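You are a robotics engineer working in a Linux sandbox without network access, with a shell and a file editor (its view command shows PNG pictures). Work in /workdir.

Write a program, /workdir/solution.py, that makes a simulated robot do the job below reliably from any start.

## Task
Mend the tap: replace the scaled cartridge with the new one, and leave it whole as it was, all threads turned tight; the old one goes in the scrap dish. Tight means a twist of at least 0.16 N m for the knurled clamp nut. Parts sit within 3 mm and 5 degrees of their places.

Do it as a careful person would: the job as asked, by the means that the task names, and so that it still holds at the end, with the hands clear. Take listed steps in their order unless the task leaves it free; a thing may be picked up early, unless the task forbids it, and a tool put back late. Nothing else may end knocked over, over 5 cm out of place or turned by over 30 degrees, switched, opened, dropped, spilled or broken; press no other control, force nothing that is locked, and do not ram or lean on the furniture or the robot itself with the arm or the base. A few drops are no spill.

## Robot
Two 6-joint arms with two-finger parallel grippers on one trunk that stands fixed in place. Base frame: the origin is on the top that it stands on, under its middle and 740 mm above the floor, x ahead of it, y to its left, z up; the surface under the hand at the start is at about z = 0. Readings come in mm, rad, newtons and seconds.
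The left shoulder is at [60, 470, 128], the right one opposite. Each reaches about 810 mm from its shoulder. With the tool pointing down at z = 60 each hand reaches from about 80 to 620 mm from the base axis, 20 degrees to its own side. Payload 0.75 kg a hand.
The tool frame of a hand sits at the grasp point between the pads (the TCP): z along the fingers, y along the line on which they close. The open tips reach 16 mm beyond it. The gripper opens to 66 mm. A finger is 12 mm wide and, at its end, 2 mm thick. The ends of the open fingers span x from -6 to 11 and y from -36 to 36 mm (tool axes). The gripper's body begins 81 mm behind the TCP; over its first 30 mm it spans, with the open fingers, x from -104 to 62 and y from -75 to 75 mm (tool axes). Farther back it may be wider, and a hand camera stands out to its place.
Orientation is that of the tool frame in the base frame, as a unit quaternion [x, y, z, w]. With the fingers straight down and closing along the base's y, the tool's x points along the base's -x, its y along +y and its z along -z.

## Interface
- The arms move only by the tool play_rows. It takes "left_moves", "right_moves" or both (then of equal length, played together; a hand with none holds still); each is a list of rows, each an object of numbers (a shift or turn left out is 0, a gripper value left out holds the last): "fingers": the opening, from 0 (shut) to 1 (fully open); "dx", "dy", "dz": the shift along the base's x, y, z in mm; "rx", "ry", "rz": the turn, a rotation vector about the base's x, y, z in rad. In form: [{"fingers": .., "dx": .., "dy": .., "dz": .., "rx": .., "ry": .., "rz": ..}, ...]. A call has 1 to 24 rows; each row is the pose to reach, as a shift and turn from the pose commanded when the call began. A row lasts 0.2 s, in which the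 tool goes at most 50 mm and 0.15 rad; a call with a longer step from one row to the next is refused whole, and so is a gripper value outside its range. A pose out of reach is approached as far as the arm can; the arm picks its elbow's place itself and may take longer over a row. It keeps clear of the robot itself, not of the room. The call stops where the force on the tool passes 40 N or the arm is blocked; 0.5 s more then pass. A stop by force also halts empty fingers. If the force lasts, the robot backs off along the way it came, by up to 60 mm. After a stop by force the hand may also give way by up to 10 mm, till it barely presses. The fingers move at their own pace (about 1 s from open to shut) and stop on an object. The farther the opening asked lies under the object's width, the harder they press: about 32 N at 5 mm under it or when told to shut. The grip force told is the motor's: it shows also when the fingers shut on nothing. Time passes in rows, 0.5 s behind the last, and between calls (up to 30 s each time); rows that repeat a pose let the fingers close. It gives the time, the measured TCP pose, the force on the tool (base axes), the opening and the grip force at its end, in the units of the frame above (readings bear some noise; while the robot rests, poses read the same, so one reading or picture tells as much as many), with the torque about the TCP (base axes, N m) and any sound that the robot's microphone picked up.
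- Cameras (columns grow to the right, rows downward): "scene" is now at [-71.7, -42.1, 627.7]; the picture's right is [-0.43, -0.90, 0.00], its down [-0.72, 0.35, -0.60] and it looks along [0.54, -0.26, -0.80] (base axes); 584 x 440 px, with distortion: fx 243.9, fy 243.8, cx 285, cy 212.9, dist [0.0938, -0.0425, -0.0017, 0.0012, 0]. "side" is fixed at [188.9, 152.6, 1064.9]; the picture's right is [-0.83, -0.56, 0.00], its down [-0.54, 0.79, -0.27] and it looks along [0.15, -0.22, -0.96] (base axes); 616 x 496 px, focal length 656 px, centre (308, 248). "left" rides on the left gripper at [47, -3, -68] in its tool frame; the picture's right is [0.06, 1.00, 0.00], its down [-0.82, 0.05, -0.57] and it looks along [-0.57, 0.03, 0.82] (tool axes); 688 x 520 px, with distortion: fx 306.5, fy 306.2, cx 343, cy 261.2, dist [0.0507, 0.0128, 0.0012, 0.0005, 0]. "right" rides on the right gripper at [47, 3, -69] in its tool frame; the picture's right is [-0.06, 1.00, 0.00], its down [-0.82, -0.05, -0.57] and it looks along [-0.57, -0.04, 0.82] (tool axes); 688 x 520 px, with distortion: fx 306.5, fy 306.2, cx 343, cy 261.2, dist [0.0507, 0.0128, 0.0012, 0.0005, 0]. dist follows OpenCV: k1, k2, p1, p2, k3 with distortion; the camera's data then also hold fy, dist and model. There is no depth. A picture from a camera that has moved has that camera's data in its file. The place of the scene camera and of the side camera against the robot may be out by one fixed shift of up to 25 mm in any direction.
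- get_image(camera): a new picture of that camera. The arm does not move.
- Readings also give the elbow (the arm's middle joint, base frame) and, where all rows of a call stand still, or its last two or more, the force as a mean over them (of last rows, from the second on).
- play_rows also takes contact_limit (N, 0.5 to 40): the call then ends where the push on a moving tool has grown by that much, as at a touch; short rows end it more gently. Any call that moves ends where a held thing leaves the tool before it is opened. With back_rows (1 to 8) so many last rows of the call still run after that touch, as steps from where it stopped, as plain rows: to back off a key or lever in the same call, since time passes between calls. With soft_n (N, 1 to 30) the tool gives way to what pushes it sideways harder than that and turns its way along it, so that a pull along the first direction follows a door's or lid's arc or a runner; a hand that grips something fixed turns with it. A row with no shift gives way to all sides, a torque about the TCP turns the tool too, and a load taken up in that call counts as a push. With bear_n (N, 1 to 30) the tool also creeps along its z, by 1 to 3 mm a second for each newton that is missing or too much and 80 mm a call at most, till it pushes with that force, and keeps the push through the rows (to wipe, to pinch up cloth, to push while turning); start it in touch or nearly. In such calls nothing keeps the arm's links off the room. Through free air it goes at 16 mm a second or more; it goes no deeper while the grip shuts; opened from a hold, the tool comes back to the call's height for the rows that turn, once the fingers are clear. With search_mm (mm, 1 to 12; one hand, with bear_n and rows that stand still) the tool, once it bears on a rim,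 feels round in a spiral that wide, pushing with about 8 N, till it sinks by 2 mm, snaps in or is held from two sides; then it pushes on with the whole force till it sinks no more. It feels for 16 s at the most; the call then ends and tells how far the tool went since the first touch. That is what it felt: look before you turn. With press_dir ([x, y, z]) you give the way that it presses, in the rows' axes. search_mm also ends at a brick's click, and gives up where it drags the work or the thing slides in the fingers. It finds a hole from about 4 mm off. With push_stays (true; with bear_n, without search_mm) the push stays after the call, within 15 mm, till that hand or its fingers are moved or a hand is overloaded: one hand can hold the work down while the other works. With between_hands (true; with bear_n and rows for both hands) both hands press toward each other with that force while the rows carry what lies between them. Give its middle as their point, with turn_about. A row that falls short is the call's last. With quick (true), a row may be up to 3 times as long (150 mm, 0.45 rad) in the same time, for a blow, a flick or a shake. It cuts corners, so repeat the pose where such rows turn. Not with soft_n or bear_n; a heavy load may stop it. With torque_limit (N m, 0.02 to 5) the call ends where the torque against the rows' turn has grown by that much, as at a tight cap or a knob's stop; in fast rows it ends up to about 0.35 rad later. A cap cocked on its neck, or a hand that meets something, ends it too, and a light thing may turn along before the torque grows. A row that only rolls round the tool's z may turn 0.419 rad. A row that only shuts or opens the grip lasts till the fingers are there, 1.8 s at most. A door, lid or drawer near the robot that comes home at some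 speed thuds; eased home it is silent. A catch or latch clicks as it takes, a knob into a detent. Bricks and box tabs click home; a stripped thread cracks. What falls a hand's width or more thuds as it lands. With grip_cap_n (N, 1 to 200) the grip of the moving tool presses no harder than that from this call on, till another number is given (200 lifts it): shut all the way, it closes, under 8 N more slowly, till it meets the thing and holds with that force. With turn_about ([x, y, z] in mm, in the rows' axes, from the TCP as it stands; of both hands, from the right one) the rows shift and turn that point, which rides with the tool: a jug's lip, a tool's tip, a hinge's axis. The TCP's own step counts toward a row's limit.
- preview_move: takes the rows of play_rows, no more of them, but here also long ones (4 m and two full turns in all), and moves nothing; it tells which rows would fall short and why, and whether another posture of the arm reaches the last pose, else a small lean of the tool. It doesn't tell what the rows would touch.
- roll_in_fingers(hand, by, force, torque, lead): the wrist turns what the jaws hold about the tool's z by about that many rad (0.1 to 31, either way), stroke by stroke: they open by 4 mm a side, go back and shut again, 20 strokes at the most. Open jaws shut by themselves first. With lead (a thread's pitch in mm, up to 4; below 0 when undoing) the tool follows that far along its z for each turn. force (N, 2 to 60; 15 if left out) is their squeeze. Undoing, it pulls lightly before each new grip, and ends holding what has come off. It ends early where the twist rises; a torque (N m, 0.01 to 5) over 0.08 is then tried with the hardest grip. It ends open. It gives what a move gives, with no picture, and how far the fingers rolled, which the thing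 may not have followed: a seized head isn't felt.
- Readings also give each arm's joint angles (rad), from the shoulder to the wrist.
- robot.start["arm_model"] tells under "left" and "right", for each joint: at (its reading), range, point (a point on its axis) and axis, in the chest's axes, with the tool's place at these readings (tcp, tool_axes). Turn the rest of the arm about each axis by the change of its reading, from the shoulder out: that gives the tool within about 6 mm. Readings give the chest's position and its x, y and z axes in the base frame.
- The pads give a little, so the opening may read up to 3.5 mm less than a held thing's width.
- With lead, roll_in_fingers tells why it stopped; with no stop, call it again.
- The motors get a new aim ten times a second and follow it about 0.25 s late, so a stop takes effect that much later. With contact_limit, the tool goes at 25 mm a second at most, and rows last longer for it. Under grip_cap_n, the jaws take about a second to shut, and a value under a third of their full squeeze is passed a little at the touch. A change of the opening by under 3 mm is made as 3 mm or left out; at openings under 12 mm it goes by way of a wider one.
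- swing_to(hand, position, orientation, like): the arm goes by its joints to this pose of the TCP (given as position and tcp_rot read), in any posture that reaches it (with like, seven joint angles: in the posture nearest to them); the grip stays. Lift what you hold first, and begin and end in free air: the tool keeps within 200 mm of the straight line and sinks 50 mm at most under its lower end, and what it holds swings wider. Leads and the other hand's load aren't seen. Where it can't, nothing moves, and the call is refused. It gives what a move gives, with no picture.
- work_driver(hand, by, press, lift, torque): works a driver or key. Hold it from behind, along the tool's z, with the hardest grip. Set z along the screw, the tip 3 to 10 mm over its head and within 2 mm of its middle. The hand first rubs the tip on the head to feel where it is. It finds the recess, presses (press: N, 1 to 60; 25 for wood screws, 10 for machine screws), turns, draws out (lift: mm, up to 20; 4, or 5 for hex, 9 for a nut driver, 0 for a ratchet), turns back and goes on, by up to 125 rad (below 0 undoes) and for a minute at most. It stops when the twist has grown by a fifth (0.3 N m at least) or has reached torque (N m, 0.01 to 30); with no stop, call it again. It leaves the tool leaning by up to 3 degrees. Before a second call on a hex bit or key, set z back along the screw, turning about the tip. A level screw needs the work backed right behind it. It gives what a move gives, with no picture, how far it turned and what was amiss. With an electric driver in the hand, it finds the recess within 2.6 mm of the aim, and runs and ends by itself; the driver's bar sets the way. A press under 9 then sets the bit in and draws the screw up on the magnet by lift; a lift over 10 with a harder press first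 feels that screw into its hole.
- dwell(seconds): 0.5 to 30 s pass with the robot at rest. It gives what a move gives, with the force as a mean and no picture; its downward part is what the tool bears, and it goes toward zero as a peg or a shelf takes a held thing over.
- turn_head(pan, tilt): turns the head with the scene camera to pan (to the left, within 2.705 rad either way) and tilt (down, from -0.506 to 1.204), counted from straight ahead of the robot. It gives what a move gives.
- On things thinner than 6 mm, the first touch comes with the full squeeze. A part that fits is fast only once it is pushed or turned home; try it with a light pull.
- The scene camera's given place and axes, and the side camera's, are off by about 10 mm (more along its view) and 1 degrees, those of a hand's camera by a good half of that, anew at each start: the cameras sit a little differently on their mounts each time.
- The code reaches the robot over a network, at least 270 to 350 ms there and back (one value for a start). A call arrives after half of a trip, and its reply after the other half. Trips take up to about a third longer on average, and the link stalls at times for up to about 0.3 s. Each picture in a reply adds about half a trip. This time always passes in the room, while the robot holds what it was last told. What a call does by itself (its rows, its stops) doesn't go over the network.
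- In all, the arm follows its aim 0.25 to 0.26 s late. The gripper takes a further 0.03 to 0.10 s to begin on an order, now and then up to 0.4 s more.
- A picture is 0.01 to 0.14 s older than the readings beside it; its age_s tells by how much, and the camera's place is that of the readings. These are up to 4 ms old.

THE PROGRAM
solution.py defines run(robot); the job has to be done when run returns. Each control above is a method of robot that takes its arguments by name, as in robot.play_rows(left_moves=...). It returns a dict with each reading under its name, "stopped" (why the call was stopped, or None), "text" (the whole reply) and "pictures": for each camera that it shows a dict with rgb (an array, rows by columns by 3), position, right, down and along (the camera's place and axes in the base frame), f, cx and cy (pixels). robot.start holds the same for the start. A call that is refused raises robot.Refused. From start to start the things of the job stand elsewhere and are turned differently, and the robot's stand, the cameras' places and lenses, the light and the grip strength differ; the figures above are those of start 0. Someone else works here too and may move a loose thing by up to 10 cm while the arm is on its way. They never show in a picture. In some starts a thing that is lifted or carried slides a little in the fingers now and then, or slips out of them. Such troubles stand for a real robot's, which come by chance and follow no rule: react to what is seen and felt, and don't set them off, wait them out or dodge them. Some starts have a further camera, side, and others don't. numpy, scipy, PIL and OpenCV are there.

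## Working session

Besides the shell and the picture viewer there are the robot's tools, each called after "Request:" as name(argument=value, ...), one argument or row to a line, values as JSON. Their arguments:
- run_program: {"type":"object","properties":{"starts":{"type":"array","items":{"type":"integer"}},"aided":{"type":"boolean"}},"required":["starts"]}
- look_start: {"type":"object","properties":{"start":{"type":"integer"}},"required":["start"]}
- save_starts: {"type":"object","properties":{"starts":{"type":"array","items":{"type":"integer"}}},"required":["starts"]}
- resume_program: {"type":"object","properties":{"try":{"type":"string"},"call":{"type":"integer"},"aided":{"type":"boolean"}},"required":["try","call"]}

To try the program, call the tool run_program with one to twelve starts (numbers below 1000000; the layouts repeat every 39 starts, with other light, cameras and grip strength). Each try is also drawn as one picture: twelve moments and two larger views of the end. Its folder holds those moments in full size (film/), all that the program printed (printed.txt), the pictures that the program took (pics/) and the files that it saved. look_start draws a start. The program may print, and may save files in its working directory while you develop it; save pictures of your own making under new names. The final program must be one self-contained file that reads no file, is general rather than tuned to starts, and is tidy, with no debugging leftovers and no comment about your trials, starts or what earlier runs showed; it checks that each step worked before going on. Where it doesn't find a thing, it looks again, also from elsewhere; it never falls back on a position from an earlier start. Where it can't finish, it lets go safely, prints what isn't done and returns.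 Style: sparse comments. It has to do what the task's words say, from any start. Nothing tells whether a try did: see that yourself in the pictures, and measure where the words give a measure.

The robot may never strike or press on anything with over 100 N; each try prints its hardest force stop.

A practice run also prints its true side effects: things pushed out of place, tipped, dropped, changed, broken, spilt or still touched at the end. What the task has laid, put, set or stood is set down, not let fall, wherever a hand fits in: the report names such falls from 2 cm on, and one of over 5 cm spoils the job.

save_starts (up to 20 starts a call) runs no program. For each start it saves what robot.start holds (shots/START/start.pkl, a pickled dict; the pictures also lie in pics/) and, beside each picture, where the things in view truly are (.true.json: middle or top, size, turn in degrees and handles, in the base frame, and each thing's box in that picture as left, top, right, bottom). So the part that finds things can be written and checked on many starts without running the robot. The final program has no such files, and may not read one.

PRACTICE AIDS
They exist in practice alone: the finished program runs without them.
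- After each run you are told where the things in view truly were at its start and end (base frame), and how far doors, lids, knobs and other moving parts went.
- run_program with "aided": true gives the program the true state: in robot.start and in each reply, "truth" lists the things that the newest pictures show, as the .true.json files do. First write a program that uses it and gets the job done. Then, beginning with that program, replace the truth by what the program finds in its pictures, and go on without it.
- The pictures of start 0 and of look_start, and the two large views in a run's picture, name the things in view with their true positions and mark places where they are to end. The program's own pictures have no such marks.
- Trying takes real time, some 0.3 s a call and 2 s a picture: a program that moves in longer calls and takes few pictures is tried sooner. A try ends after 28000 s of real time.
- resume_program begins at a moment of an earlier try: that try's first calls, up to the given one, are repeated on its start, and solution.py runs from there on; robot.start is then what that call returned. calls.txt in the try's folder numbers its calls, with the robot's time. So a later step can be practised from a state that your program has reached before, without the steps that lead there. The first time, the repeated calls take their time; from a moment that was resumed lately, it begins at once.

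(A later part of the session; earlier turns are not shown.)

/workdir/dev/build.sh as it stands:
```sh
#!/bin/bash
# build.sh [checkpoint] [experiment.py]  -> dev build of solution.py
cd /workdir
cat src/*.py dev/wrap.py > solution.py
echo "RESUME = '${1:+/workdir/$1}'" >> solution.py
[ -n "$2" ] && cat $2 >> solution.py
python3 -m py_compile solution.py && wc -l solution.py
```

```bash
cd /workdir && cat src/f_job.py
```

```text
THREAD_LENGTH = 4.6
STROKE = 5.6
SNUG, TIGHT = 0.2, 0.35
FIRM, FIRMEST = 25.0, 30.0
NUT_GRIP = np.array([1.5, 0.0, TIP])


class Job(Bench):
    """Takes the tap apart and builds it up again."""

    def clear_height(self, part, on_tap):
        """The height at which fingertips, or a held part, pass over the part's place."""
        return max(self.stack_top(part), self.rest(part) + part.height) + 10 if on_tap else CLEAR_HEIGHT + 13

    def rest(self, part):
        """The height at which a part comes to rest when it is put on."""
        return part.seat + THREAD_LENGTH * (part is self.nut)

    def lifts(self, part, on_tap):
        """How far above its grasp the hand must be to leave the place, empty and loaded."""
        foot = part.seat if on_tap else BOARD_TOP
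        return (self.clear_height(part, on_tap) - foot - part.tip,
                self.stack_top(part) + 10 - foot if on_tap else CLEAR_HEIGHT)

    def opening(self, part):
        return min(FULL_OPEN, 2 * part.radius + 18)

    def workable(self, arm, part, poses, on_tap, yaw, tilt, room=12.0):
        """Whether the hand has reach and room to grip the part at these poses, and to rise from there."""
        grasp = grasp_pose(part, poses, yaw, tilt)
        q = arm.joints(np.stack([grasp, shifted(grasp, max(self.lifts(part, on_tap)) * UP)]))
        good = (arm.spare(q) > room / 120).all(0)
        posts, points = self.posts(part, column=not on_tap), hand_points(self.opening(part))
        good[good] = (clearance(arm, q[:, good], points, posts, self.survey.board) > room).all(0)
        if len(part.limb):
            fingers = apply(np.linalg.inv(poses) @ grasp, points[points[:, 2] > -30])
            good &= (norm(fingers[..., None, :2] - part.posts[2:, :2]) - part.limb[:, 1]).min((-1, -2)) > 0.4 * room
        return good

    def plan(self, part, targets, costs, onto_tap=False, arms=None, steep=False):
        """The cheapest hand, grasp and target with which a part can be carried, or None."""
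        source, best = self.where(part), None
        tilts = TILTS[TILTS < 0.3] if (part.on_tap or onto_tap) and not steep else TILTS
        for arm in arms or self.arms:
            outward = heading(source[:3, 3] - arm.shoulder)
            swing, tilt = grid(np.radians(np.arange(-150, 151, 15)), tilts).reshape(-1, 2).T
            good = self.workable(arm, part, source, part.on_tap, outward + swing, tilt)
            yaw, tilt = outward + swing[good], tilt[good]
            cost = 250 * tilt + 10 * swing[good]**2 + 15 * (arm is not self.arm)
            if len(part.limb):
                cost += 20 * np.cos(yaw - heading(source[:3, 0]))
            total = cost[:, None] + costs + 0.2 * np.maximum(norm(targets[:, :3, 3] - arm.shoulder) - 480, 0)
            order = np.argsort(total, axis=None)
            for batch in np.array_split(order, len(order) // 400 + 1):
                i, j = np.unravel_index(batch, total.shape)
                spin = heading(targets[j, :3, 0]) - heading(source[:3, 0])
                good = self.workable(arm, part, targets[j], onto_tap, yaw[i] + spin, tilt[i])
                if good.any():
                    i, j = i[good][0], j[good][0]
                    if best is None or total[i, j] < best[0]:
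                        best = total[i, j], arm, yaw[i], tilt[i], targets[j]
                    break
        return best and best[1:]

    def gaps(self, part, spots):
        """The room between the part, standing at each spot, and the other things."""
        own, posts = apply(spots, part.posts[:, :3] * (1, 1, 0))[..., :2], self.posts(part)
        return (norm(own[:, :, None] - posts[:, :2]) - posts[:, 2] - part.posts[:, 2, None]).min((1, 2))

    def free_spots(self, part):
        """Places on the board where a part can stand, and what speaks against each."""
        local = grid(*[np.arange(-half + 40, half - 39, 15.0) for half in BOARD_HALF], [BOARD_TOP]).reshape(-1, 3)
        spots = frame(apply(self.survey.board, local), turn(2, heading(self.survey.tap[:3, 0])))
        gap = self.gaps(part, spots)
        costs = 0.1 * norm(spots[:, :2, 3] - self.survey.tap[:2, 3]) + 1.5 * np.maximum(65 - gap, 0)
        if part is not self.new and not self.new.on_tap:
            own = apply(spots, part.posts[:, :3] * (1, 1, 0))[..., :2]
            costs += 1.5 * np.maximum(130 - norm(own - self.new.pose[:2, 3]).min(1), 0)
        return spots[gap > 22], costs[gap > 22]

    def plan_relay(self, part, target):
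        """A plan that brings the part to where the hand nearer to the target can take it over."""
        giver, taker = sorted(self.arms, key=lambda arm: -norm(arm.shoulder - target[:3, 3]))
        spots, costs = self.free_spots(part)
        far = norm(spots[:, :3, 3] - taker.shoulder)
        nearer = far < min(620, norm(self.where(part)[:3, 3] - taker.shoulder) - 30 + 1e3 * part.on_tap)
        return self.plan(part, spots[nearer], (costs + 0.6 * np.maximum(far - 460, 0))[nearer], arms=[giver])

    def approach(self, part, arm, yaw, tilt):
        """Brings the open fingers round a part."""
        self.use(arm)
        was, above = self.where(part), self.lifts(part, part.on_tap)[0] * UP
        self.travel(shifted(grasp_pose(part, was, yaw, tilt), above), self.opening(part))
        self.expect(part, self.look())
        tru(part)
        now = self.where(part)
        if norm((now - was)[:3, 3]) > 12 or norm((now - was)[:3, 0]) > 0.15:
            raise Mishap("the " + part.name + " has been moved")
        if not self.workable(arm, part, now[None], part.on_tap, np.array([yaw]), np.array([tilt]), 3.0):
            raise Mishap("there is no room to grip the " + part.name)
        grasp, height = grasp_pose(part, now, yaw, tilt), min(3.0, 0.2 * part.height)
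        arm.settle(shifted(grasp, above), PAD, 3.0, 9.0)
        self.around = part
        arm.settle(shifted(grasp, 1.5 * UP), PAD, 2.0, 3.0)
        self.expect(part, self.look(), 4.0)
        arm.settle(grasp_pose(part, self.where(part), yaw, tilt), PAD, 1.2, height)

    def take(self, part, arm, yaw, tilt):
        self.approach(part, arm, yaw, tilt)
        above = shifted(arm.pose, self.lifts(part, part.on_tap)[1] * UP)
        arm.grip(0, 25 if part.height < 10 else 200)
        dbg("   grip", arm.width, arm.squeeze)
        if not -5 < arm.width - 2 * part.radius < 2:
            raise Mishap("the fingers missed the " + part.name)
        self.held, self.in_hand = part, np.linalg.inv(arm.pose) @ self.where(part)
        self.in_hand[1, 3] = 0
        if part.on_tap:
            self.pull_off(part)
        arm.slide(above, 7.0)
        part.on_tap, self.around = False, None
        self.look_in_hand()

    def pull_off(self, part):
        for _, force in self.arm.drive(1, 8.0):
            if force > (10 if part is self.nut else FIRMEST):
                break
            if self.where(part)[2, 3] > min(part.entry, part.seat + 18):
                return
        raise Mishap("the " + part.name + " won't come off")

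    def holding_at(self, pose):
        return pose @ np.linalg.inv(self.in_hand)

    def hover(self, pose, across, height):
        """Brings the held part to a pose in free air."""
        self.arm.settle(self.holding_at(pose), self.in_hand[:3, 3], across, height)

    def let_go(self, on_tap, height):
        """Leaves the held part standing at a height."""
        part, pose = self.held, self.where(self.held)
        pose = flat(*pose[:2, 3], heading(pose[:3, 0]), height)
        part.on_tap, part.pose = on_tap, np.linalg.inv(self.survey.tap) @ pose if on_tap else pose
        self.held, self.around = None, part
        self.withdraw()

    def withdraw(self):
        """Opens the fingers and rises clear of the part that they are round."""
        arm, part = self.arm, self.around
        arm.relax()
        arm.grip(self.opening(part))
        rise = self.clear_height(part, part.on_tap) - arm.tips[2]
        arm.slide(shifted(arm.pose, max(rise, 0) * UP))
        self.around = None

    def set_down(self, spot):
        part = self.held
        self.hover(shifted(spot, 3.5 * UP), 3.0, 3.0)
        for lag, _ in self.arm.drive(-1, 3.0):
            gap = self.where(part)[2, 3] - spot[2, 3]
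            if lag > 2.8 + 6 * (gap > 2.5) or gap < -8:
                break
        dbg("   down at", self.where(part)[:3, 3])
        self.let_go(False, spot[2, 3])
        self.expect(part, self.look())
        tru(part)

    def can_stand(self, spots, room):
        """Whether the held part can be set down at the spots."""
        tool = self.holding_at(spots)
        yaw, tilt = heading(-tool[:, :3, 0]), np.arcsin(tool[:, 2, 0])
        return self.workable(self.arm, self.held, spots, False, yaw, tilt, room) & (self.gaps(self.held, spots) > room)

    def park(self, spot):
        self.travel(self.holding_at(shifted(spot, CLEAR_HEIGHT * UP)))
        self.look_in_hand()
        if not self.can_stand(spot[None], 3.0):
            raise Mishap("the place for the " + self.held.name + " is taken")
        self.set_down(spot)

    def dish_spot(self):
        return frame(self.dish.pose[:3, 3] * (1, 1, 0) + DISH_FLOOR * UP, self.where(self.old)[:3, :3])

    def scrap(self, spot):
        self.travel(self.holding_at(shifted(spot, CLEAR_HEIGHT * UP)))
        self.dish.lost = not self.find_dish([self.look_in_hand()])
        if self.dish.lost:
            raise Mishap("the scrap dish isn't seen")
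        if norm(self.dish_spot()[:3, 3] - spot[:3, 3]) > 20:
            raise Mishap("the scrap dish has been moved")
        self.set_down(frame(self.dish_spot()[:3, 3], spot[:3, :3]))

    def push_on(self, part, aim):
        """Lowers the held part onto the tap; False if it lands on a rim."""
        arm, sliding = self.arm, 0.0
        for _, force in arm.drive(-1, 8.0 if part is self.shroud else 4.0, apply(self.holding_at(aim), [PAD])[0]):
            height = self.where(part)[2, 3]
            if height > part.entry - 2.5:
                if force > 7:
                    return False
            elif force > FIRM or height < part.seat - 3 or "snap" in arm.heard:
                break
            elif part.snaps or part.ledge and height > self.rest(part) + 1.2:
                sliding = max(force, 0.0)
            elif force > sliding + 5:
                break
        return True

    def fit_on(self, _):
        arm, part = self.arm, self.held
        self.travel(self.holding_at(self.on_axis(part, self.stack_top() + 10)))
        self.look_in_hand()
        self.hover(self.on_axis(part, self.stack_top() + 10), 2.0, 6.0)
        arm.heard = ""
        for aside in np.vstack([np.zeros((2, 3)), circle(1.0, 0, 5), circle(2.0, 0, 8)]):
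            if self.where(part)[2, 3] > part.entry + 20:
                self.hover(self.on_axis(part, part.entry + 10), 1.5, 4.0)
                self.look_in_hand()
            aim = shifted(self.on_axis(part, part.entry + 4), aside)
            self.hover(aim, 0.4, 2.5)
            if self.push_on(part, aim):
                self.let_go(True, max(self.where(part)[2, 3], self.rest(part)))
                return self.check_seat(part)
            arm.relax()
            arm.slide(shifted(arm.pose, (part.entry + 12 - self.where(part)[2, 3]) * UP))
            self.look_in_hand()
        raise Mishap("the " + part.name + " won't go on")

    def check_seat(self, part):
        """Makes sure that a part sits in its place, pushing it down if it isn't home."""
        for pushes in range(3):
            picture = self.look()
            self.expect(part, picture, 4.0, 8.0)
            tru(part, self.body, self.new)
            proud = part.pose[2, 3] - self.rest(part)
            home = "snap" in self.arm.heard if part.snaps else proud < 1.8
            if home or not part.ledge or pushes == 2:
                break
            self.push_down(part)
        if proud > 2.5 or part is self.lever and abs(heading(part.pose[:3, 0])) > 0.06:
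            raise Mishap("the " + part.name + " isn't in its place")
        part.pose = flat(*part.pose[:2, 3], 0, self.rest(part))
        self.confirm(part, picture, 2.0)
        self.find_stem(picture)

    def push_down(self, part):
        """Pushes a part to its seat with the fingertips."""
        arm, (radius, height) = self.arm, part.ledge
        axes, self.around = arm.pose[:3, :3], part
        arm.grip(2 * radius - 1)
        arm.settle(frame(apply(self.where(part), [(height + 6) * UP])[0] - axes @ PAD, axes), PAD, 0.5, 2.5)
        for _, force in arm.drive(-1, aim=self.on_axis(part, part.seat + height)[:3, 3]):
            if force > FIRMEST or arm.tips[2] < part.seat + height - 4 or "snap" in arm.heard:
                break
        arm.relax()
        arm.slide(shifted(arm.pose, 6 * UP))
        part.pose[2, 3] = (part.pose[2, 3] + part.seat) / 2
        self.withdraw()

    def find_stem(self, picture):
        """Notes how the new cartridge leans, since the parts above it go over its stem."""
        pose, score = self.new.fit(picture, self.on_axis(self.new, self.new.seat), ROCKING, others=self.standing(self.new))
        dbg("   stem", score, np.degrees(pose[:2, 2]))
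        if score > LEAST_OUTLINE:
            self.new.pose = np.linalg.inv(self.survey.tap) @ pose

    def options(self, part, deliver):
        """Plans for a part, best first, each with what is to be done at its end."""
        if deliver == self.park:
            for steep in (False, True):
                yield self.plan(part, *self.free_spots(part), steep=steep), deliver
            return
        target = self.dish_spot() if deliver == self.scrap else self.on_axis(part, part.seat)
        direct = partial(self.plan, part, target[None], np.zeros(1), deliver == self.fit_on)
        yield direct(), deliver
        yield self.plan_relay(part, target), self.park
        yield direct(steep=True), deliver
        yield self.plan(part, *self.free_spots(part), steep=True), self.park

    def carry(self, part, deliver):
        """One go at bringing a part to the board, the dish or the tap. False if it only got part of the way."""
        for plan, finish in self.options(part, deliver):
            if plan:
                arm, yaw, tilt, target = plan
                dbg(" plan", part.name, finish.__name__, arm.side, np.degrees([yaw, tilt]), target[:3, 3])
                self.take(part, arm, yaw, tilt)
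                finish(target)
                return finish == deliver
        raise Trouble("no hand can carry the " + part.name)

    @contextmanager
    def at_nut(self):
        """Has the open fingers round the nut meanwhile."""
        arm = min(self.arms, key=lambda arm: norm(arm.shoulder - self.survey.tap[:3, 3]))
        yaw = np.full(len(TILTS), heading(self.survey.tap[:3, 3] - arm.shoulder))
        tilt = TILTS[self.workable(arm, self.nut, self.where(self.nut), True, yaw, TILTS).argmax()]
        self.approach(self.nut, arm, yaw[0], tilt)
        way_in = arm.pose
        try:
            yield arm
        finally:
            self.release_nut(0.0)
            arm.slide(way_in)
            self.withdraw()

    def release_nut(self, roll):
        arm = self.arm
        if arm.width < 2 * self.nut.radius + 8:
            arm.relax()
            arm.grip(self.opening(self.nut))
        arm.roll(roll - arm.sense * arm.reading[5])

    def grip_nut(self, roll, force):
        """Rolls the open hand to the start of a stroke, looks at the nut and grips it upright."""
        arm, nut = self.arm, self.nut

        def centre(across):
            axes = downward(heading(-arm.pose[:3, 0]))
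            arm.settle(frame(self.survey.tap[:3, 3] + (nut.seat + nut.tip + 2) * UP - axes @ NUT_GRIP, axes), NUT_GRIP, across, 4.0)

        if arm.width > 2 * nut.radius + 8:
            centre(2.5)
        self.release_nut(roll)
        self.expect(nut, self.look(), 3.0, 3.0)
        tru(nut, self.body)
        centre(0.7)
        arm.grip(0, force)
        dbg("   grip", arm.width, arm.squeeze, arm.moment)
        if abs(arm.width - 2 * nut.radius + 1) > 3:
            raise Mishap("the fingers missed the clamp nut")

    def unscrew(self):
        with self.at_nut() as arm:
            for _ in range(4):
                self.grip_nut(STROKE / 2, 200)
                arm.roll(-STROKE)
                dbg("   stroke", arm.moment, arm.force, arm.width, arm.pose[:3, 3])
        self.nut.pose[2, 3] = self.rest(self.nut)

    def twist(self, angle, steps, torque):
        """Turns the nut clockwise, step by step; True once it resists with the torque."""
        for _ in range(steps):
            if self.arm.moment[2] < torque:
                self.arm.roll(angle)
                dbg("   turn", self.arm.sense * self.arm.reading[5], self.arm.moment, self.arm.force, self.arm.width, self.arm.pose[2, 3])
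        return self.arm.moment[2] >= torque

    def screw(self):
        """Runs the nut down with a light grip and tightens it with a hard one. True if it is tight and fully down."""
        tight = False
        with self.at_nut() as arm:
            for stroke in range(7):
                self.grip_nut(-STROKE / 2, 18)
                next(arm.drive(-1, 3.0))
                steps = 8 if stroke > 2 else 3
                if self.twist(STROKE / steps, steps, SNUG):
                    arm.grip(0)
                    tight = self.twist(0.025, 12, TIGHT)
                if tight:
                    break
        picture = self.look()
        self.expect(self.nut, picture, 3.0, 5.0)
        tru(self.nut, self.body, self.new)
        if not tight or self.nut.pose[2, 3] > self.nut.seat + 2:
            return False
        self.nut.pose[2, 3] = self.nut.seat
        self.find_stem(picture)
        return True

    def take_off(self, part):
        if part is self.nut and part.on_tap:
            self.unscrew()
        return not part.on_tap or self.carry(part, self.park)

    def discard(self, part):
        return norm((self.where(part) - self.dish.pose)[:2, 3]) < 30 or self.carry(part, self.scrap)

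    def put_on(self, part):
        if part is not self.nut:
            return self.carry(part, self.fit_on)
        if part.on_tap or self.carry(part, self.fit_on):
            if self.screw():
                return True
            self.take_off(part)
        return False

    def free_hand(self):
        """Leaves whatever is held in a safe place, and rises clear."""
        arm, part = self.arm, self.held
        if part:
            pose = self.where(part)
            on_tap = norm((pose - self.survey.tap)[:2, 3]) < 15 and pose[2, 3] < part.entry - 1
            if on_tap or arm.width < 5:
                part.lost = True
                return self.let_go(on_tap, max(pose[2, 3], part.seat) if on_tap else BOARD_TOP)
            part.on_tap = False
            spots, costs = self.free_spots(part)
            costs = costs + 0.3 * norm(spots[:, :3, 3] - pose[:3, 3]) + 1e3 * ~self.can_stand(spots, 10.0)
            self.travel(self.holding_at(shifted(spots[costs.argmin()], CLEAR_HEIGHT * UP)))
            self.set_down(spots[costs.argmin()])
        elif self.around:
            self.withdraw()

    def recover(self):
        self.free_hand()
        if self.arm:
            self.arm.swing(self.arm.command)
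        for part in self.parts:
            if part.lost:
                self.locate(part)

    def persist(self, step):
        upset = False
        for _ in range(10):
            try:
                if upset:
                    self.recover()
                upset = False
                if step():
                    return
            except (Mishap, self.robot.Refused) as mishap:
                print("Trying again:", mishap)
                upset = True
        raise Trouble("it failed too often")

    def retire(self):
        self.free_hand()
        self.use(None)
        return True

    def steps(self):
        stack = [self.collar, self.nut, self.ring, self.shroud, self.lever]
        return ([("find the things", self.calibrate)]
                + [("take off the " + part.name, partial(self.take_off, part)) for part in stack[::-1]]
                + [("put the old cartridge in the scrap dish", partial(self.discard, self.old))]
                + [("fit the " + part.name, partial(self.put_on, part)) for part in [self.new] + stack]
                + [("take the hands away", self.retire)])


def run(robot):
    job = Job(robot)
    steps = job.steps()
    for i, (_, step) in enumerate(steps):
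        try:
            job.persist(step)
        except Trouble as trouble:
            print("Stopped:", trouble)
            print("Not done:", "; ".join(words for words, _ in steps[i:-1]))
            with suppress(Trouble, robot.Refused):
                job.retire()
            return
```

```bash
cd /workdir && ls runs/020_start6 runs/020_start2 | head -60 && dev/build.sh runs/020_start6/ck12_471.pkl
```

```text
runs/020_start2:
calls.txt
ck00_0.pkl
ck01_39.pkl
ck02_67.pkl
ck03_91.pkl
ck04_114.pkl
ck05_180.pkl
ck06_203.pkl
ck06_232.pkl
ck07_256.pkl
ck07_335.pkl
ck07_377.pkl
ck08_422.pkl
ck09_477.pkl
ck09_481.pkl
ck10_568.pkl
ck11_596.pkl
ck12_633.pkl
ck13_667.pkl
film
film.png
log.pkl
pics
printed.txt
solution.py

runs/020_start6:
calls.txt
ck00_0.pkl
ck01_37.pkl
ck02_64.pkl
ck03_89.pkl
ck04_115.pkl
ck05_177.pkl
ck06_199.pkl
ck06_232.pkl
ck07_251.pkl
ck08_289.pkl
ck09_321.pkl
ck10_408.pkl
ck11_436.pkl
ck12_471.pkl
ck13_522.pkl
film
film.png
log.pkl
pics
printed.txt
solution.py
1612 solution.py
```

Request:
resume_program(
  try="020_start6",
  call=471,
  aided=true,
)

```text
start 6: the program ran to its end; ended at 883 s after 26 calls; force stops 0; side effects: none; picture: runs/021_start6/film.png
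truly, at the start (base frame, mm): mixer tap body middle [393.0, -41.0, 62.0], turned -128.0 degrees; new cartridge middle [464.0, -207.0, 45.0], turned -55.0 degrees; chrome shroud middle [373.0, -66.0, 129.0], turned -128.0 degrees; tap lever middle [395.0, -38.0, 179.0], turned -128.0 degrees; scrap dish top [271.0, -288.0, 12.0], turned -90.0 degrees; green work board middle [353.0, -39.0, 4.0], turned -90.0 degrees; scrap dish middle [271.0, -288.0, 19.0], turned -90.0 degrees; leaflet middle [635.0, 0.0, 133.0], turned -90.0 degrees; peg middle [225.0, -500.0, 8.0], turned -100.0 degrees
truly, at the end (base frame, mm): mixer tap body middle [392.0, -41.0, 62.0], turned -128.0 degrees; new cartridge middle [372.0, -68.0, 135.0], turned -55.0 degrees; chrome shroud middle [372.0, -67.0, 129.0], turned -128.0 degrees; tap lever middle [394.0, -39.0, 179.0], turned -127.0 degrees; scaled cartridge middle [263.0, -291.0, 49.0], turned -128.0 degrees; scrap dish top [271.0, -288.0, 12.0], turned -90.0 degrees; blue pyjama top middle [360.0, 492.0, 36.0], its own corners (two of the hem, then the upper outer ends) [[355.0, 571.0, 5.0], [364.0, 499.0, 5.0], [261.0, 442.0, 5.0], [436.0, 546.0, 5.0]], the middle of its top edge [338.0, 408.0, 9.0], 20% lying open; washing tub middle [350.0, 495.0, 42.0], turned 180.0 degrees; peg tray middle [340.0, -510.0, 15.0], turned -90.0 degrees; peg middle [225.0, -500.0, 8.0], turned -100.0 degrees; scrap dish middle [271.0, -288.0, 19.0], turned -90.0 degrees
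0.05] width 46.4
 479 p3         T lever [228.8   5.6] z [81.0, 120.0] yaw -128.0 tilt 1
 481 p4      look 53 53 [379.32 -63.24] 52.65 [-0.11  0.14  0.09  0.05  0.    0.06]
 481 p4      measure lever outline 0.69 colour 1.0 [-0.03  0.   -0.  ] tilt [-0.41 -0.07] spin -0.24 at [378.54 -65.64 185.97]
 481 p4      measure lever outline 0.69 colour 1.0 [ 0.02 -0.06  0.12] tilt [-0.41 -0.07] spin -0.09 at [378.56 -65.71 186.1 ]
 481 p4      measure lever outline 0.69 colour 1.0 [-0.01 -0.07  0.11] tilt [-0.4   0.03] spin -0.12 at [378.53 -65.71 186.08]
 481 p4      in hand [ 2.59 -0.05 22.96] [-0.01 -0.05] width 46.4
 481 p4         T lever [371.8 -70.4] z [186.0, 224.0] yaw -128.0 tilt 0
 481 p4         settle 0 [ 0.21  1.9  -3.97] [-0.07  0.41  0.66]
 481 p4         settle 0 [ 0.21  1.9  -9.97] [-0.07  0.41  0.66]
 482 p4         settle 1 [-0.2   0.01 -3.48] [-0.24  0.05  0.24]
 483 p4         settle 2 [-0.07  0.02 -3.18] [-0.23 -0.01 -0.17]
 484 p4         settle 3 [-0.3  -0.34 -2.02] [-0.31  0.05 -0.17]
 485 p4         drive lag 0.0 res -3.22 went 11.01 miss [-0.16 -0.1 ] z 189.99 F [14.9 19.1  4.9] 46.4 
 486 p4         drive lag 0.0 res 0.75 went 5.9 miss [ 0.22 -0.42] z 184.09 F [13.1 16.9  8. ] 46.4 
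 487 p4         drive lag 4.07 res 3.56 went -0.07 miss [ 0.25 -0.36] z 184.16 F [12.  14.1 10.1] 46.4 
 488 p4         drive lag 11.01 res 6.13 went 0.06 miss [ 0.22 -0.32] z 184.1 F [3.4 4.6 9.5] 46.4 
 489 p4         drive lag 18.11 res 6.72 went -0.1 miss [ 0.18 -0.27] z 184.2 F [0.7 1.7 9.1] 46.4 
 490 p4         drive lag 24.71 res 16.4 went 0.4 miss [ 0.3  -0.15] z 183.8 F [ 7.5  8.6 21.1] 46.4 
 491 p4         drive lag 31.77 res 18.94 went -0.05 miss [ 0.33 -0.1 ] z 183.86 F [ 2.5  4.2 22. ] 46.4 
 492 p4         drive lag 37.12 res 25.71 went 1.65 miss [-0.13 -0.79] z 182.21 F [ 8.9 11.9 31.2] 46.4 snap
 496 p5      look 49 50 [379.26 -63.22] 52.73 [-0.3  -0.01 -0.17  0.1  -0.26  0.2 ]
 496 p5      measure lever outline 0.64 colour 1.0 [-0.08 -0.06  0.27] tilt [0. 0.] spin 0.19 at [378.83 -62.81 160.27]
 496 p5         T lever [372.3 -67.8] z [160.0, 198.0] yaw -127.0 tilt 0
 496 p5         T tap [372.  -66.6] z [8.0, 116.0] yaw -128.0 tilt 0
 496 p5         T new cartridge [372. -68.] z [98.0, 172.0] yaw -55.0 tilt 0
 496 p5      measure lever outline 0.64 colour 1.0 [0.   0.06 0.  ] tilt [0. 0.] spin 0.62 at [378.83 -62.75 160.  ]
 496 p5      stem 0.0 [0. 0.]
 496 p5   == 13 take the hands away t 878 real 72
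real 77 cpu 3 calls 26 pics 5 t 883
```

View /workdir/runs/021_start6/film.png

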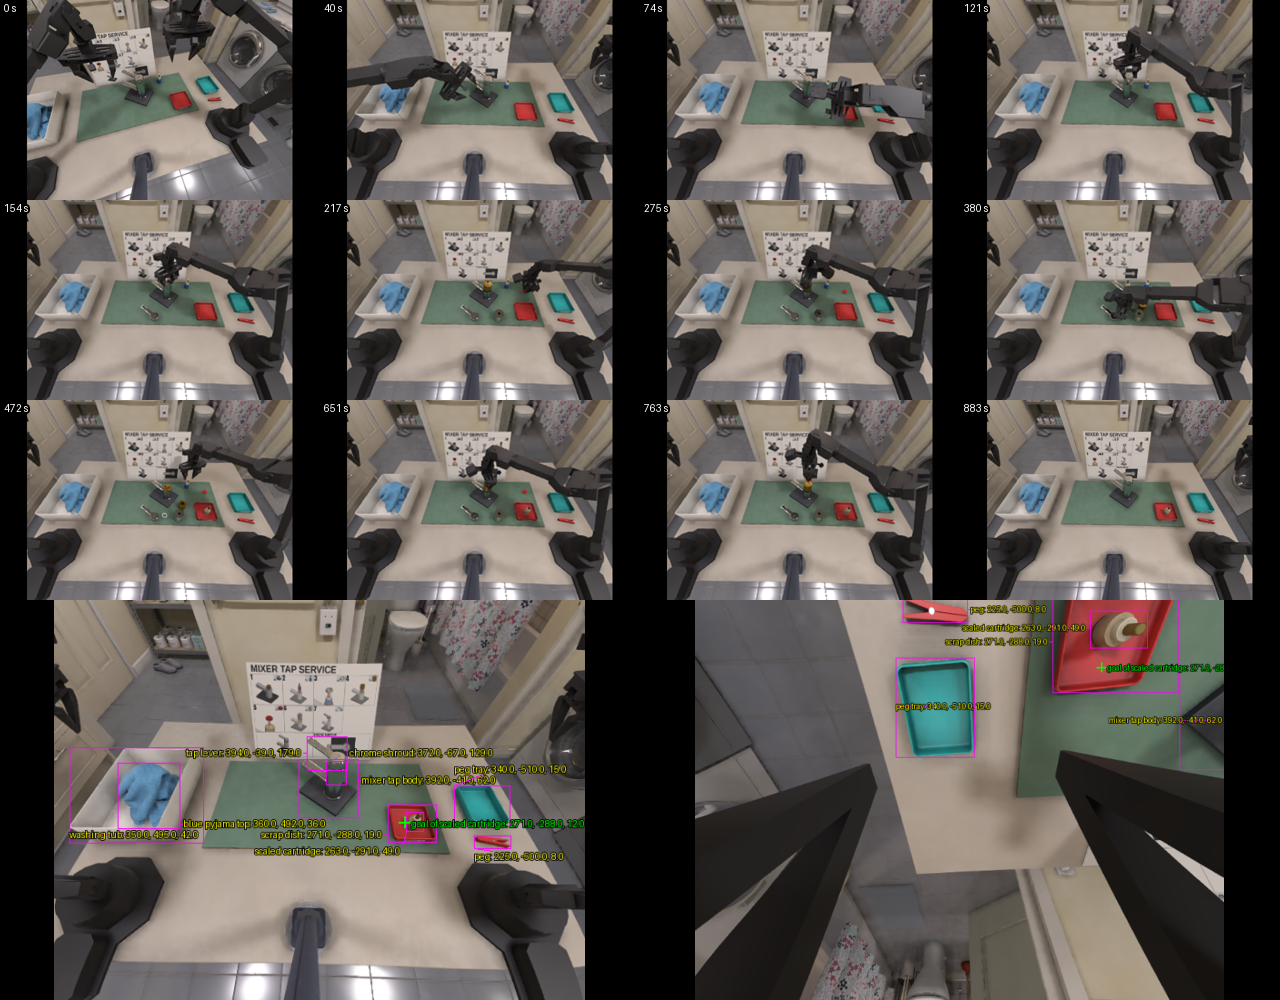

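```bash
cd /workdir && dev/build.sh runs/020_start2/ck06_203.pkl
```

```text
1612 solution.py
```

```bash
cd /workdir && cat dev/lib.py dev/v.py && ls runs/020_start6/pics | wc -l && grep -n "new cartridge" runs/020_start6/printed.txt | head -20
```

```text
import sys,glob,pickle,json,time
_src=''.join(open(f).read() for f in sorted(glob.glob('/workdir/src/*.py')))
exec(compile(_src,'/workdir/dev/all.py','exec')); open('/workdir/dev/all.py','w').write(_src)
np.set_printoptions(precision=2,suppress=True,linewidth=200)
class Fake:
    def __init__(s,start): s.start=start
def draw(pic,uvs,name=None,scale=1):
    im=np.clip(pic.rgb,0,255).astype(np.uint8)[...,::-1].copy()
    im[pic.free<.5,0]=110
    im=cv2.resize(im,None,fx=scale,fy=scale,interpolation=cv2.INTER_CUBIC)
    for uv,c in uvs:
        for u in np.clip(uv.reshape(-1,2),-9,5000): cv2.circle(im,tuple((((u+.5)*scale-.5)*8).astype(int).tolist()),6,c,-1,cv2.LINE_AA,3)
    if name: cv2.imwrite(name,im)
    return im
def tile(ims,cols,name='/workdir/dev/m.png',scale=1):
    H=max(i.shape[0] for i in ims);W=max(i.shape[1] for i in ims)
    ims=[cv2.copyMakeBorder(i,0,H-i.shape[0],0,W-i.shape[1],0) for i in ims]
    while len(ims)%cols: ims.append(ims[0]*0)
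    cv2.imwrite(name,cv2.resize(np.vstack([np.hstack(ims[i:i+cols]) for i in range(0,len(ims),cols)]),None,fx=scale,fy=scale,interpolation=cv2.INTER_AREA))
def shots_truth(n):
    T={}
    for f in glob.glob(f'/workdir/shots/{n}/pics/*.true.json'):
        d=json.load(open(f)); d=d if isinstance(d,list) else d.get('things',d.get('truth'))
        for t in d:
            if 'centre' in t: T[t['name']]=t
    return T
def tru(*a): pass
def dbg(*a):
    if VERBOSE: print(*[np.round(x,2) if isinstance(x,(float,np.floating)) else x for x in a])
VERBOSE=False
def truejob(n):
    st=pickle.load(open(f'/workdir/shots/{n}/start.pkl','rb'));T=shots_truth(n)
    j=Job(Fake(st));S=j.survey
    yaw=np.radians(T['chrome shroud']['yaw']+180);S.x[S.PLATE]=*(np.array(T['chrome shroud']['centre'][:2])+20*np.array([np.cos(yaw),np.sin(yaw)])),yaw
    b=T.get('green work board',dict(centre=[335,-40],yaw=-92));S.x[S.BOARD]=*b['centre'][:2],np.radians(b['yaw']+90)
    j.dish.pose=flat(*T['scrap dish']['centre'][:2],yaw,8);j.new.pose=flat(*T['new cartridge']['centre'][:2],yaw,8);j.facing_known=True
    return j
import io
def loads(b):
    class U(pickle.Unpickler):
        def persistent_load(s,x): return None if x in('NONE','REC') else globals().get(x)
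    j=U(io.BytesIO(b)).load()
    job=j[0] if isinstance(j,tuple) else j
    for a in job.arms: a.heard=getattr(a,'heard','')
    fresh={p.name:p for p in make_parts()}
    for p in job.parts:
        for k,v in fresh[p.name].__dict__.items():
            if k not in('on_tap','pose'): setattr(p,k,v)
    return j
class Log:
    def __init__(s,run):
        s.start,s.L=pickle.load(open(glob.glob(f'/workdir/runs/{run}*/log.pkl')[0],'rb'))
        s.idx=[None]+[i for i,l in enumerate(s.L) if l[0]=='get_image']; s.n=len(s.idx)-1
    def get(s,k,job=None):
        name,a,r=s.L[s.idx[k]];j=loads(r['state']);cam=a['camera'];sh=dict(r['pictures'][cam]);sh['rgb']=cv2.imdecode(sh['rgb'],1)
        arm={a.side:a for a in j.arms}.get(cam);p=Picture(sh,arm);p.truth={t['name']:t for t in r.get('truth',[]) if 'centre' in t}
        j.survey.place(p)
        return j,p
def overlay(j,p,scale=1,parts=True):
    S=j.survey;cams=S.place(p);U=[]
    m,_=S.marks(p,('board','plate'),3,j.standing())
    for t in('board','plate'):
        U.append((p.project(S.outline(p,t,cams[t])[0],cams[t]),(0,0,255)));U.append((m[t][1],(0,255,255)))
    if parts:
        for part,pose in j.standing():
            if not part.edges: continue
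            pts=part.outline(pose,p.camera[:3,3])[0];pts=pts[in_sight(pts,p,j.standing(part))]
            if len(pts): U.append((p.project(pts),(255,0,255)))
    return draw(p,U,scale=scale)
def plot(series,W=480,H=380,title='',lines=False):
    im=np.full((H,W,3),255,np.uint8);A=np.vstack([np.c_[x,y] for x,y in series]);lo,hi=A.min(0),A.max(0);hi=hi+1e-9
    px=lambda p:tuple((np.array([35,H-20])+(p-lo)/(hi-lo)*(W-45,-(H-35))).astype(int).tolist())
    for d in(0,1):
        st=10**np.floor(np.log10((hi-lo)[d]/2.5));st*=5 if (hi-lo)[d]/st>12 else 1
        for v in np.arange(np.ceil(lo[d]/st)*st,hi[d],st):
            a,b=lo.copy(),hi.copy();a[d]=b[d]=v;cv2.line(im,px(a),px(b),(215,215,215) if abs(v)>1e-9 else (90,90,90));p=px(a)
            cv2.putText(im,'%g'%round(v,6),(p[0]-8,H-5) if d==0 else (0,p[1]),0,.38,(0,0,0))
    for (x,y),c in zip(series,[(0,0,255),(255,0,0),(0,160,0),(200,0,200),(0,160,200),(0,0,0)]*5):
        P=[px(p) for p in np.c_[x,y]]
        for p in P: cv2.circle(im,p,1,c,-1)
        if lines: cv2.polylines(im,[np.array(P)],False,c,1,cv2.LINE_AA)
    cv2.putText(im,title,(40,12),0,.45,(0,0,0));return im
from lib import *
# v.py run cols scale crop|- pictures...
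G=Log(sys.argv[1]);cols=int(sys.argv[2]);sc=float(sys.argv[3]);ims=[]
for k in sys.argv[5:]:
    raw=k[-1]=='r';k=int(k.strip('r'))
    j,p=G.get(k)
    if raw: im=cv2.resize(p.shot['rgb'][...,::-1],None,fx=max(sc,1),fy=max(sc,1),interpolation=cv2.INTER_CUBIC)
    else:
        j.survey.update(p,blockers=j.standing());im=overlay(j,p,max(sc,1))
    if sys.argv[4]!='-':
        a,b,c,d=(np.array(sys.argv[4].split(','),float)*max(sc,1)).astype(int);im=im[b:d,a:c].copy()
    cv2.putText(im,str(k),(3,22),0,.8,(0,255,255),2);ims.append(im)
tile(ims,cols,scale=min(sc,1))
206
38:  37 p17    find new cartridge 0.52 [ 470.78 -201.23]
371: 251 p58  == 7 fit the new cartridge t 468 real 728
372: 251 p58   plan new cartridge fit_on right [18.21  0.  ] [380.2  -61.88  98.  ]
374: 253 p59     measure new cartridge outline 0.67 colour 0.77 [ 0.96 -0.91  0.  ] tilt [0. 0.] spin 0.0 at [ 471.73 -202.14    8.  ]
375: 253 p59        T new cartridge [ 464. -207.] z [8.0, 82.0] yaw -55.0 tilt 0
381: 256 p60     measure new cartridge outline 0.63 colour 0.73 [ 0.08 -0.23  0.  ] tilt [0. 0.] spin 0.0 at [ 471.81 -202.37    8.  ]
386: 260 p61     measure new cartridge outline 0.6 colour 0.59 [ 0.01 -0.03  0.04] tilt [ 0.44 -0.09] spin 0.0 at [ 471.54 -202.13   84.95]
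387: 260 p61     measure new cartridge outline 0.61 colour 0.59 [0.18 0.08 0.23] tilt [-0.01 -0.24] spin 0.0 at [ 471.73 -202.06   85.18]
388: 260 p61     measure new cartridge outline 0.61 colour 0.59 [0.22 0.07 0.27] tilt [-0.09 -0.26] spin 0.0 at [ 471.76 -202.06   85.22]
390: 260 p61        T new cartridge [ 464. -208.] z [85.0, 159.0] yaw -55.0 tilt 1
392: 262 p62     measure new cartridge outline 0.63 colour 0.69 [-0.13 -0.03  0.13] tilt [-0.24 -0.12] spin 0.0 at [381.13 -64.5  128.76]
393: 262 p62     measure new cartridge outline 0.63 colour 0.69 [0.15 0.05 0.12] tilt [-0.51 -0.2 ] spin 0.0 at [381.28 -64.46 128.87]
394: 262 p62     measure new cartridge outline 0.63 colour 0.69 [0.19 0.06 0.14] tilt [-0.57 -0.22] spin 0.0 at [381.33 -64.44 128.9 ]
396: 262 p62        T new cartridge [375. -69.] z [129.0, 203.0] yaw -55.0 tilt 0
423: 289 p63     measure new cartridge outline 0.74 colour 0.74 [-0.25  0.08  0.18] tilt [0. 0.] spin 0.0 at [378.73 -62.84  98.18]
424: 289 p63        T new cartridge [373. -67.] z [98.0, 172.0] yaw -55.0 tilt 0
426: 289 p63        T new cartridge [373. -67.] z [98.0, 172.0] yaw -55.0 tilt 0
427: 289 p63     measure new cartridge outline 0.74 colour 0.74 [0.04 0.   0.  ] tilt [0. 0.] spin 0.0 at [378.78 -62.84  98.  ]
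484: 321 p69        T new cartridge [372. -67.] z [98.0, 172.0] yaw -55.0 tilt 1
536: 347 p75        T new cartridge [372. -67.] z [98.0, 172.0] yaw -55.0 tilt 0
```

Request:
resume_program(
  try="020_start2",
  call=203,
  aided=true,
)

```text
start 2: the program ran to its end; ended at 929 s after 323 calls; force stops 1, the hardest at 40 N; side effects: none; picture: runs/022_start2/film.png
truly, at the start (base frame, mm): mixer tap body middle [338.0, 60.0, 62.0], turned -124.0 degrees; new cartridge middle [463.0, -222.0, 45.0], turned 77.0 degrees; chrome shroud middle [319.0, 33.0, 129.0], turned -124.0 degrees; tap lever middle [340.0, 62.0, 179.0], turned -124.0 degrees; scrap dish top [275.0, -286.0, 12.0], turned -91.0 degrees; green work board middle [358.0, -37.0, 4.0], turned -91.0 degrees; scrap dish middle [275.0, -286.0, 19.0], turned -91.0 degrees; leaflet middle [635.0, -50.0, 133.0], turned -90.0 degrees; blue pyjama top middle [360.0, 442.0, 36.0], its own corners (two of the hem, then the upper outer ends) [[355.0, 521.0, 5.0], [364.0, 449.0, 5.0], [261.0, 392.0, 5.0], [436.0, 496.0, 5.0]], the middle of its top edge [338.0, 358.0, 9.0], 20% lying open
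truly, at the end (base frame, mm): mixer tap body middle [334.0, 61.0, 62.0], turned -126.0 degrees; new cartridge middle [315.0, 36.0, 135.0], turned 74.0 degrees; chrome shroud middle [315.0, 35.0, 129.0], turned -126.0 degrees; tap lever middle [336.0, 64.0, 179.0], turned -126.0 degrees; scaled cartridge middle [277.0, -278.0, 49.0], turned -125.0 degrees; scrap dish top [275.0, -285.0, 12.0], turned -91.0 degrees; blue pyjama top middle [360.0, 442.0, 36.0], its own corners (two of the hem, then the upper outer ends) [[355.0, 521.0, 5.0], [364.0, 449.0, 5.0], [261.0, 392.0, 5.0], [436.0, 496.0, 5.0]], the middle of its top edge [338.0, 358.0, 9.0], 20% lying open; washing tub middle [350.0, 445.0, 42.0], turned 180.0 degrees; peg tray middle [340.0, -560.0, 15.0], turned -90.0 degrees; peg middle [225.0, -550.0, 8.0], turned -100.0 degrees; scrap dish middle [275.0, -285.0, 19.0], turned -91.0 degrees
0 tilt 0
 509 p49     look 23 23 [313.75  39.84] 53.91 [-0.26 -0.12 -0.33 -0.03 -0.41  0.19]
 509 p49     measure lever outline 0.66 colour 1.0 [ 0.01  0.06 -0.11] tilt [0.22 0.1 ] spin -0.13 at [313.9   38.59 186.  ]
 509 p49     measure lever outline 0.66 colour 1.0 [-0.04 -0.08 -0.07] tilt [0.22 0.2 ] spin -0.02 at [313.86  38.51 185.94]
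 509 p49     measure lever outline 0.66 colour 1.0 [ 0.   -0.11 -0.09] tilt [0.21 0.26] spin 0.21 at [313.9   38.48 185.91]
 509 p49     in hand [ 1.63  0.12 21.74] [ 0.41 -0.31] width 46.4
 509 p49        T lever [315.8  33.9] z [186.0, 224.0] yaw -126.0 tilt 0
 509 p49        settle 0 [-0.61  2.45 -4.  ] [ 0.1  -0.22 -0.16]
 510 p49        settle 1 [-0.36  1.7  -4.4 ] [-0.4  -0.5   0.06]
 510 p49        settle 0 [ -0.36   1.7  -10.4 ] [-0.4  -0.5   0.06]
 511 p49        settle 1 [-0.36 -1.35  1.22] [-0.51  0.   -0.1 ]
 512 p49        settle 2 [ 0.37 -0.5   0.86] [-0.16 -0.12  0.22]
 513 p49        settle 3 [0.3  0.11 0.4 ] [ 0.33  0.05 -0.24]
 514 p49        drive lag 0.0 res -3.45 went 5.27 miss [ 0.76 -0.4 ] z 192.07 F [ 12.2 -19.8   4.7] 46.4 
 515 p49        drive lag 0.0 res -4.05 went 5.01 miss [ 0.26 -0.02] z 187.07 F [ 12.4 -19.3   3.9] 46.4 
 516 p49        drive lag 0.71 res -3.02 went 3.29 miss [0.07 0.65] z 183.78 F [  9.2 -16.9   3.9] 46.4 
 517 p49        drive lag 4.57 res 0.91 went 0.14 miss [0.1  0.65] z 183.64 F [ 11.2 -17.3   8.2] 46.4 
 518 p49        drive lag 11.53 res 4.18 went 0.05 miss [0.08 0.61] z 183.6 F [  9.7 -16.8  11.2] 46.4 
 519 p49        drive lag 18.44 res 5.51 went 0.09 miss [0.22 0.44] z 183.51 F [ 5.7 -9.5 10.4] 46.4 
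 520 p49        drive lag 24.56 res 7.14 went 0.88 miss [0.31 0.25] z 182.62 F [ 3.7 -6.5 11.1] 46.4 
 521 p49        drive lag 30.42 res 15.62 went 1.13 miss [-0.22  1.22] z 181.49 F [  9.8 -16.4  22.6] 46.4 snap
 525 p50     look 22 22 [313.47  40.06] 53.92 [ 0.08  0.04 -0.21  0.15 -0.39 -0.08]
 525 p50     measure lever outline 0.63 colour 1.0 [-0.16  0.29  0.48] tilt [0. 0.] spin 0.22 at [313.13  40.18 160.48]
 525 p50        T lever [314.8  34.9] z [160.0, 198.0] yaw -126.0 tilt 0
 525 p50        T tap [314.9  34.7] z [8.0, 116.0] yaw -126.0 tilt 0
 525 p50        T new cartridge [315.  36.] z [98.0, 172.0] yaw 74.0 tilt 0
 525 p50     measure lever outline 0.62 colour 1.0 [-0.11 -0.49  0.  ] tilt [0. 0.] spin 0.12 at [313.02  39.69 160.  ]
 525 p50     stem 0.0 [0. 0.]
 525 p50  == 13 take the hands away t 922 real 760
real 764 cpu 21 calls 323 pics 50 t 928
```

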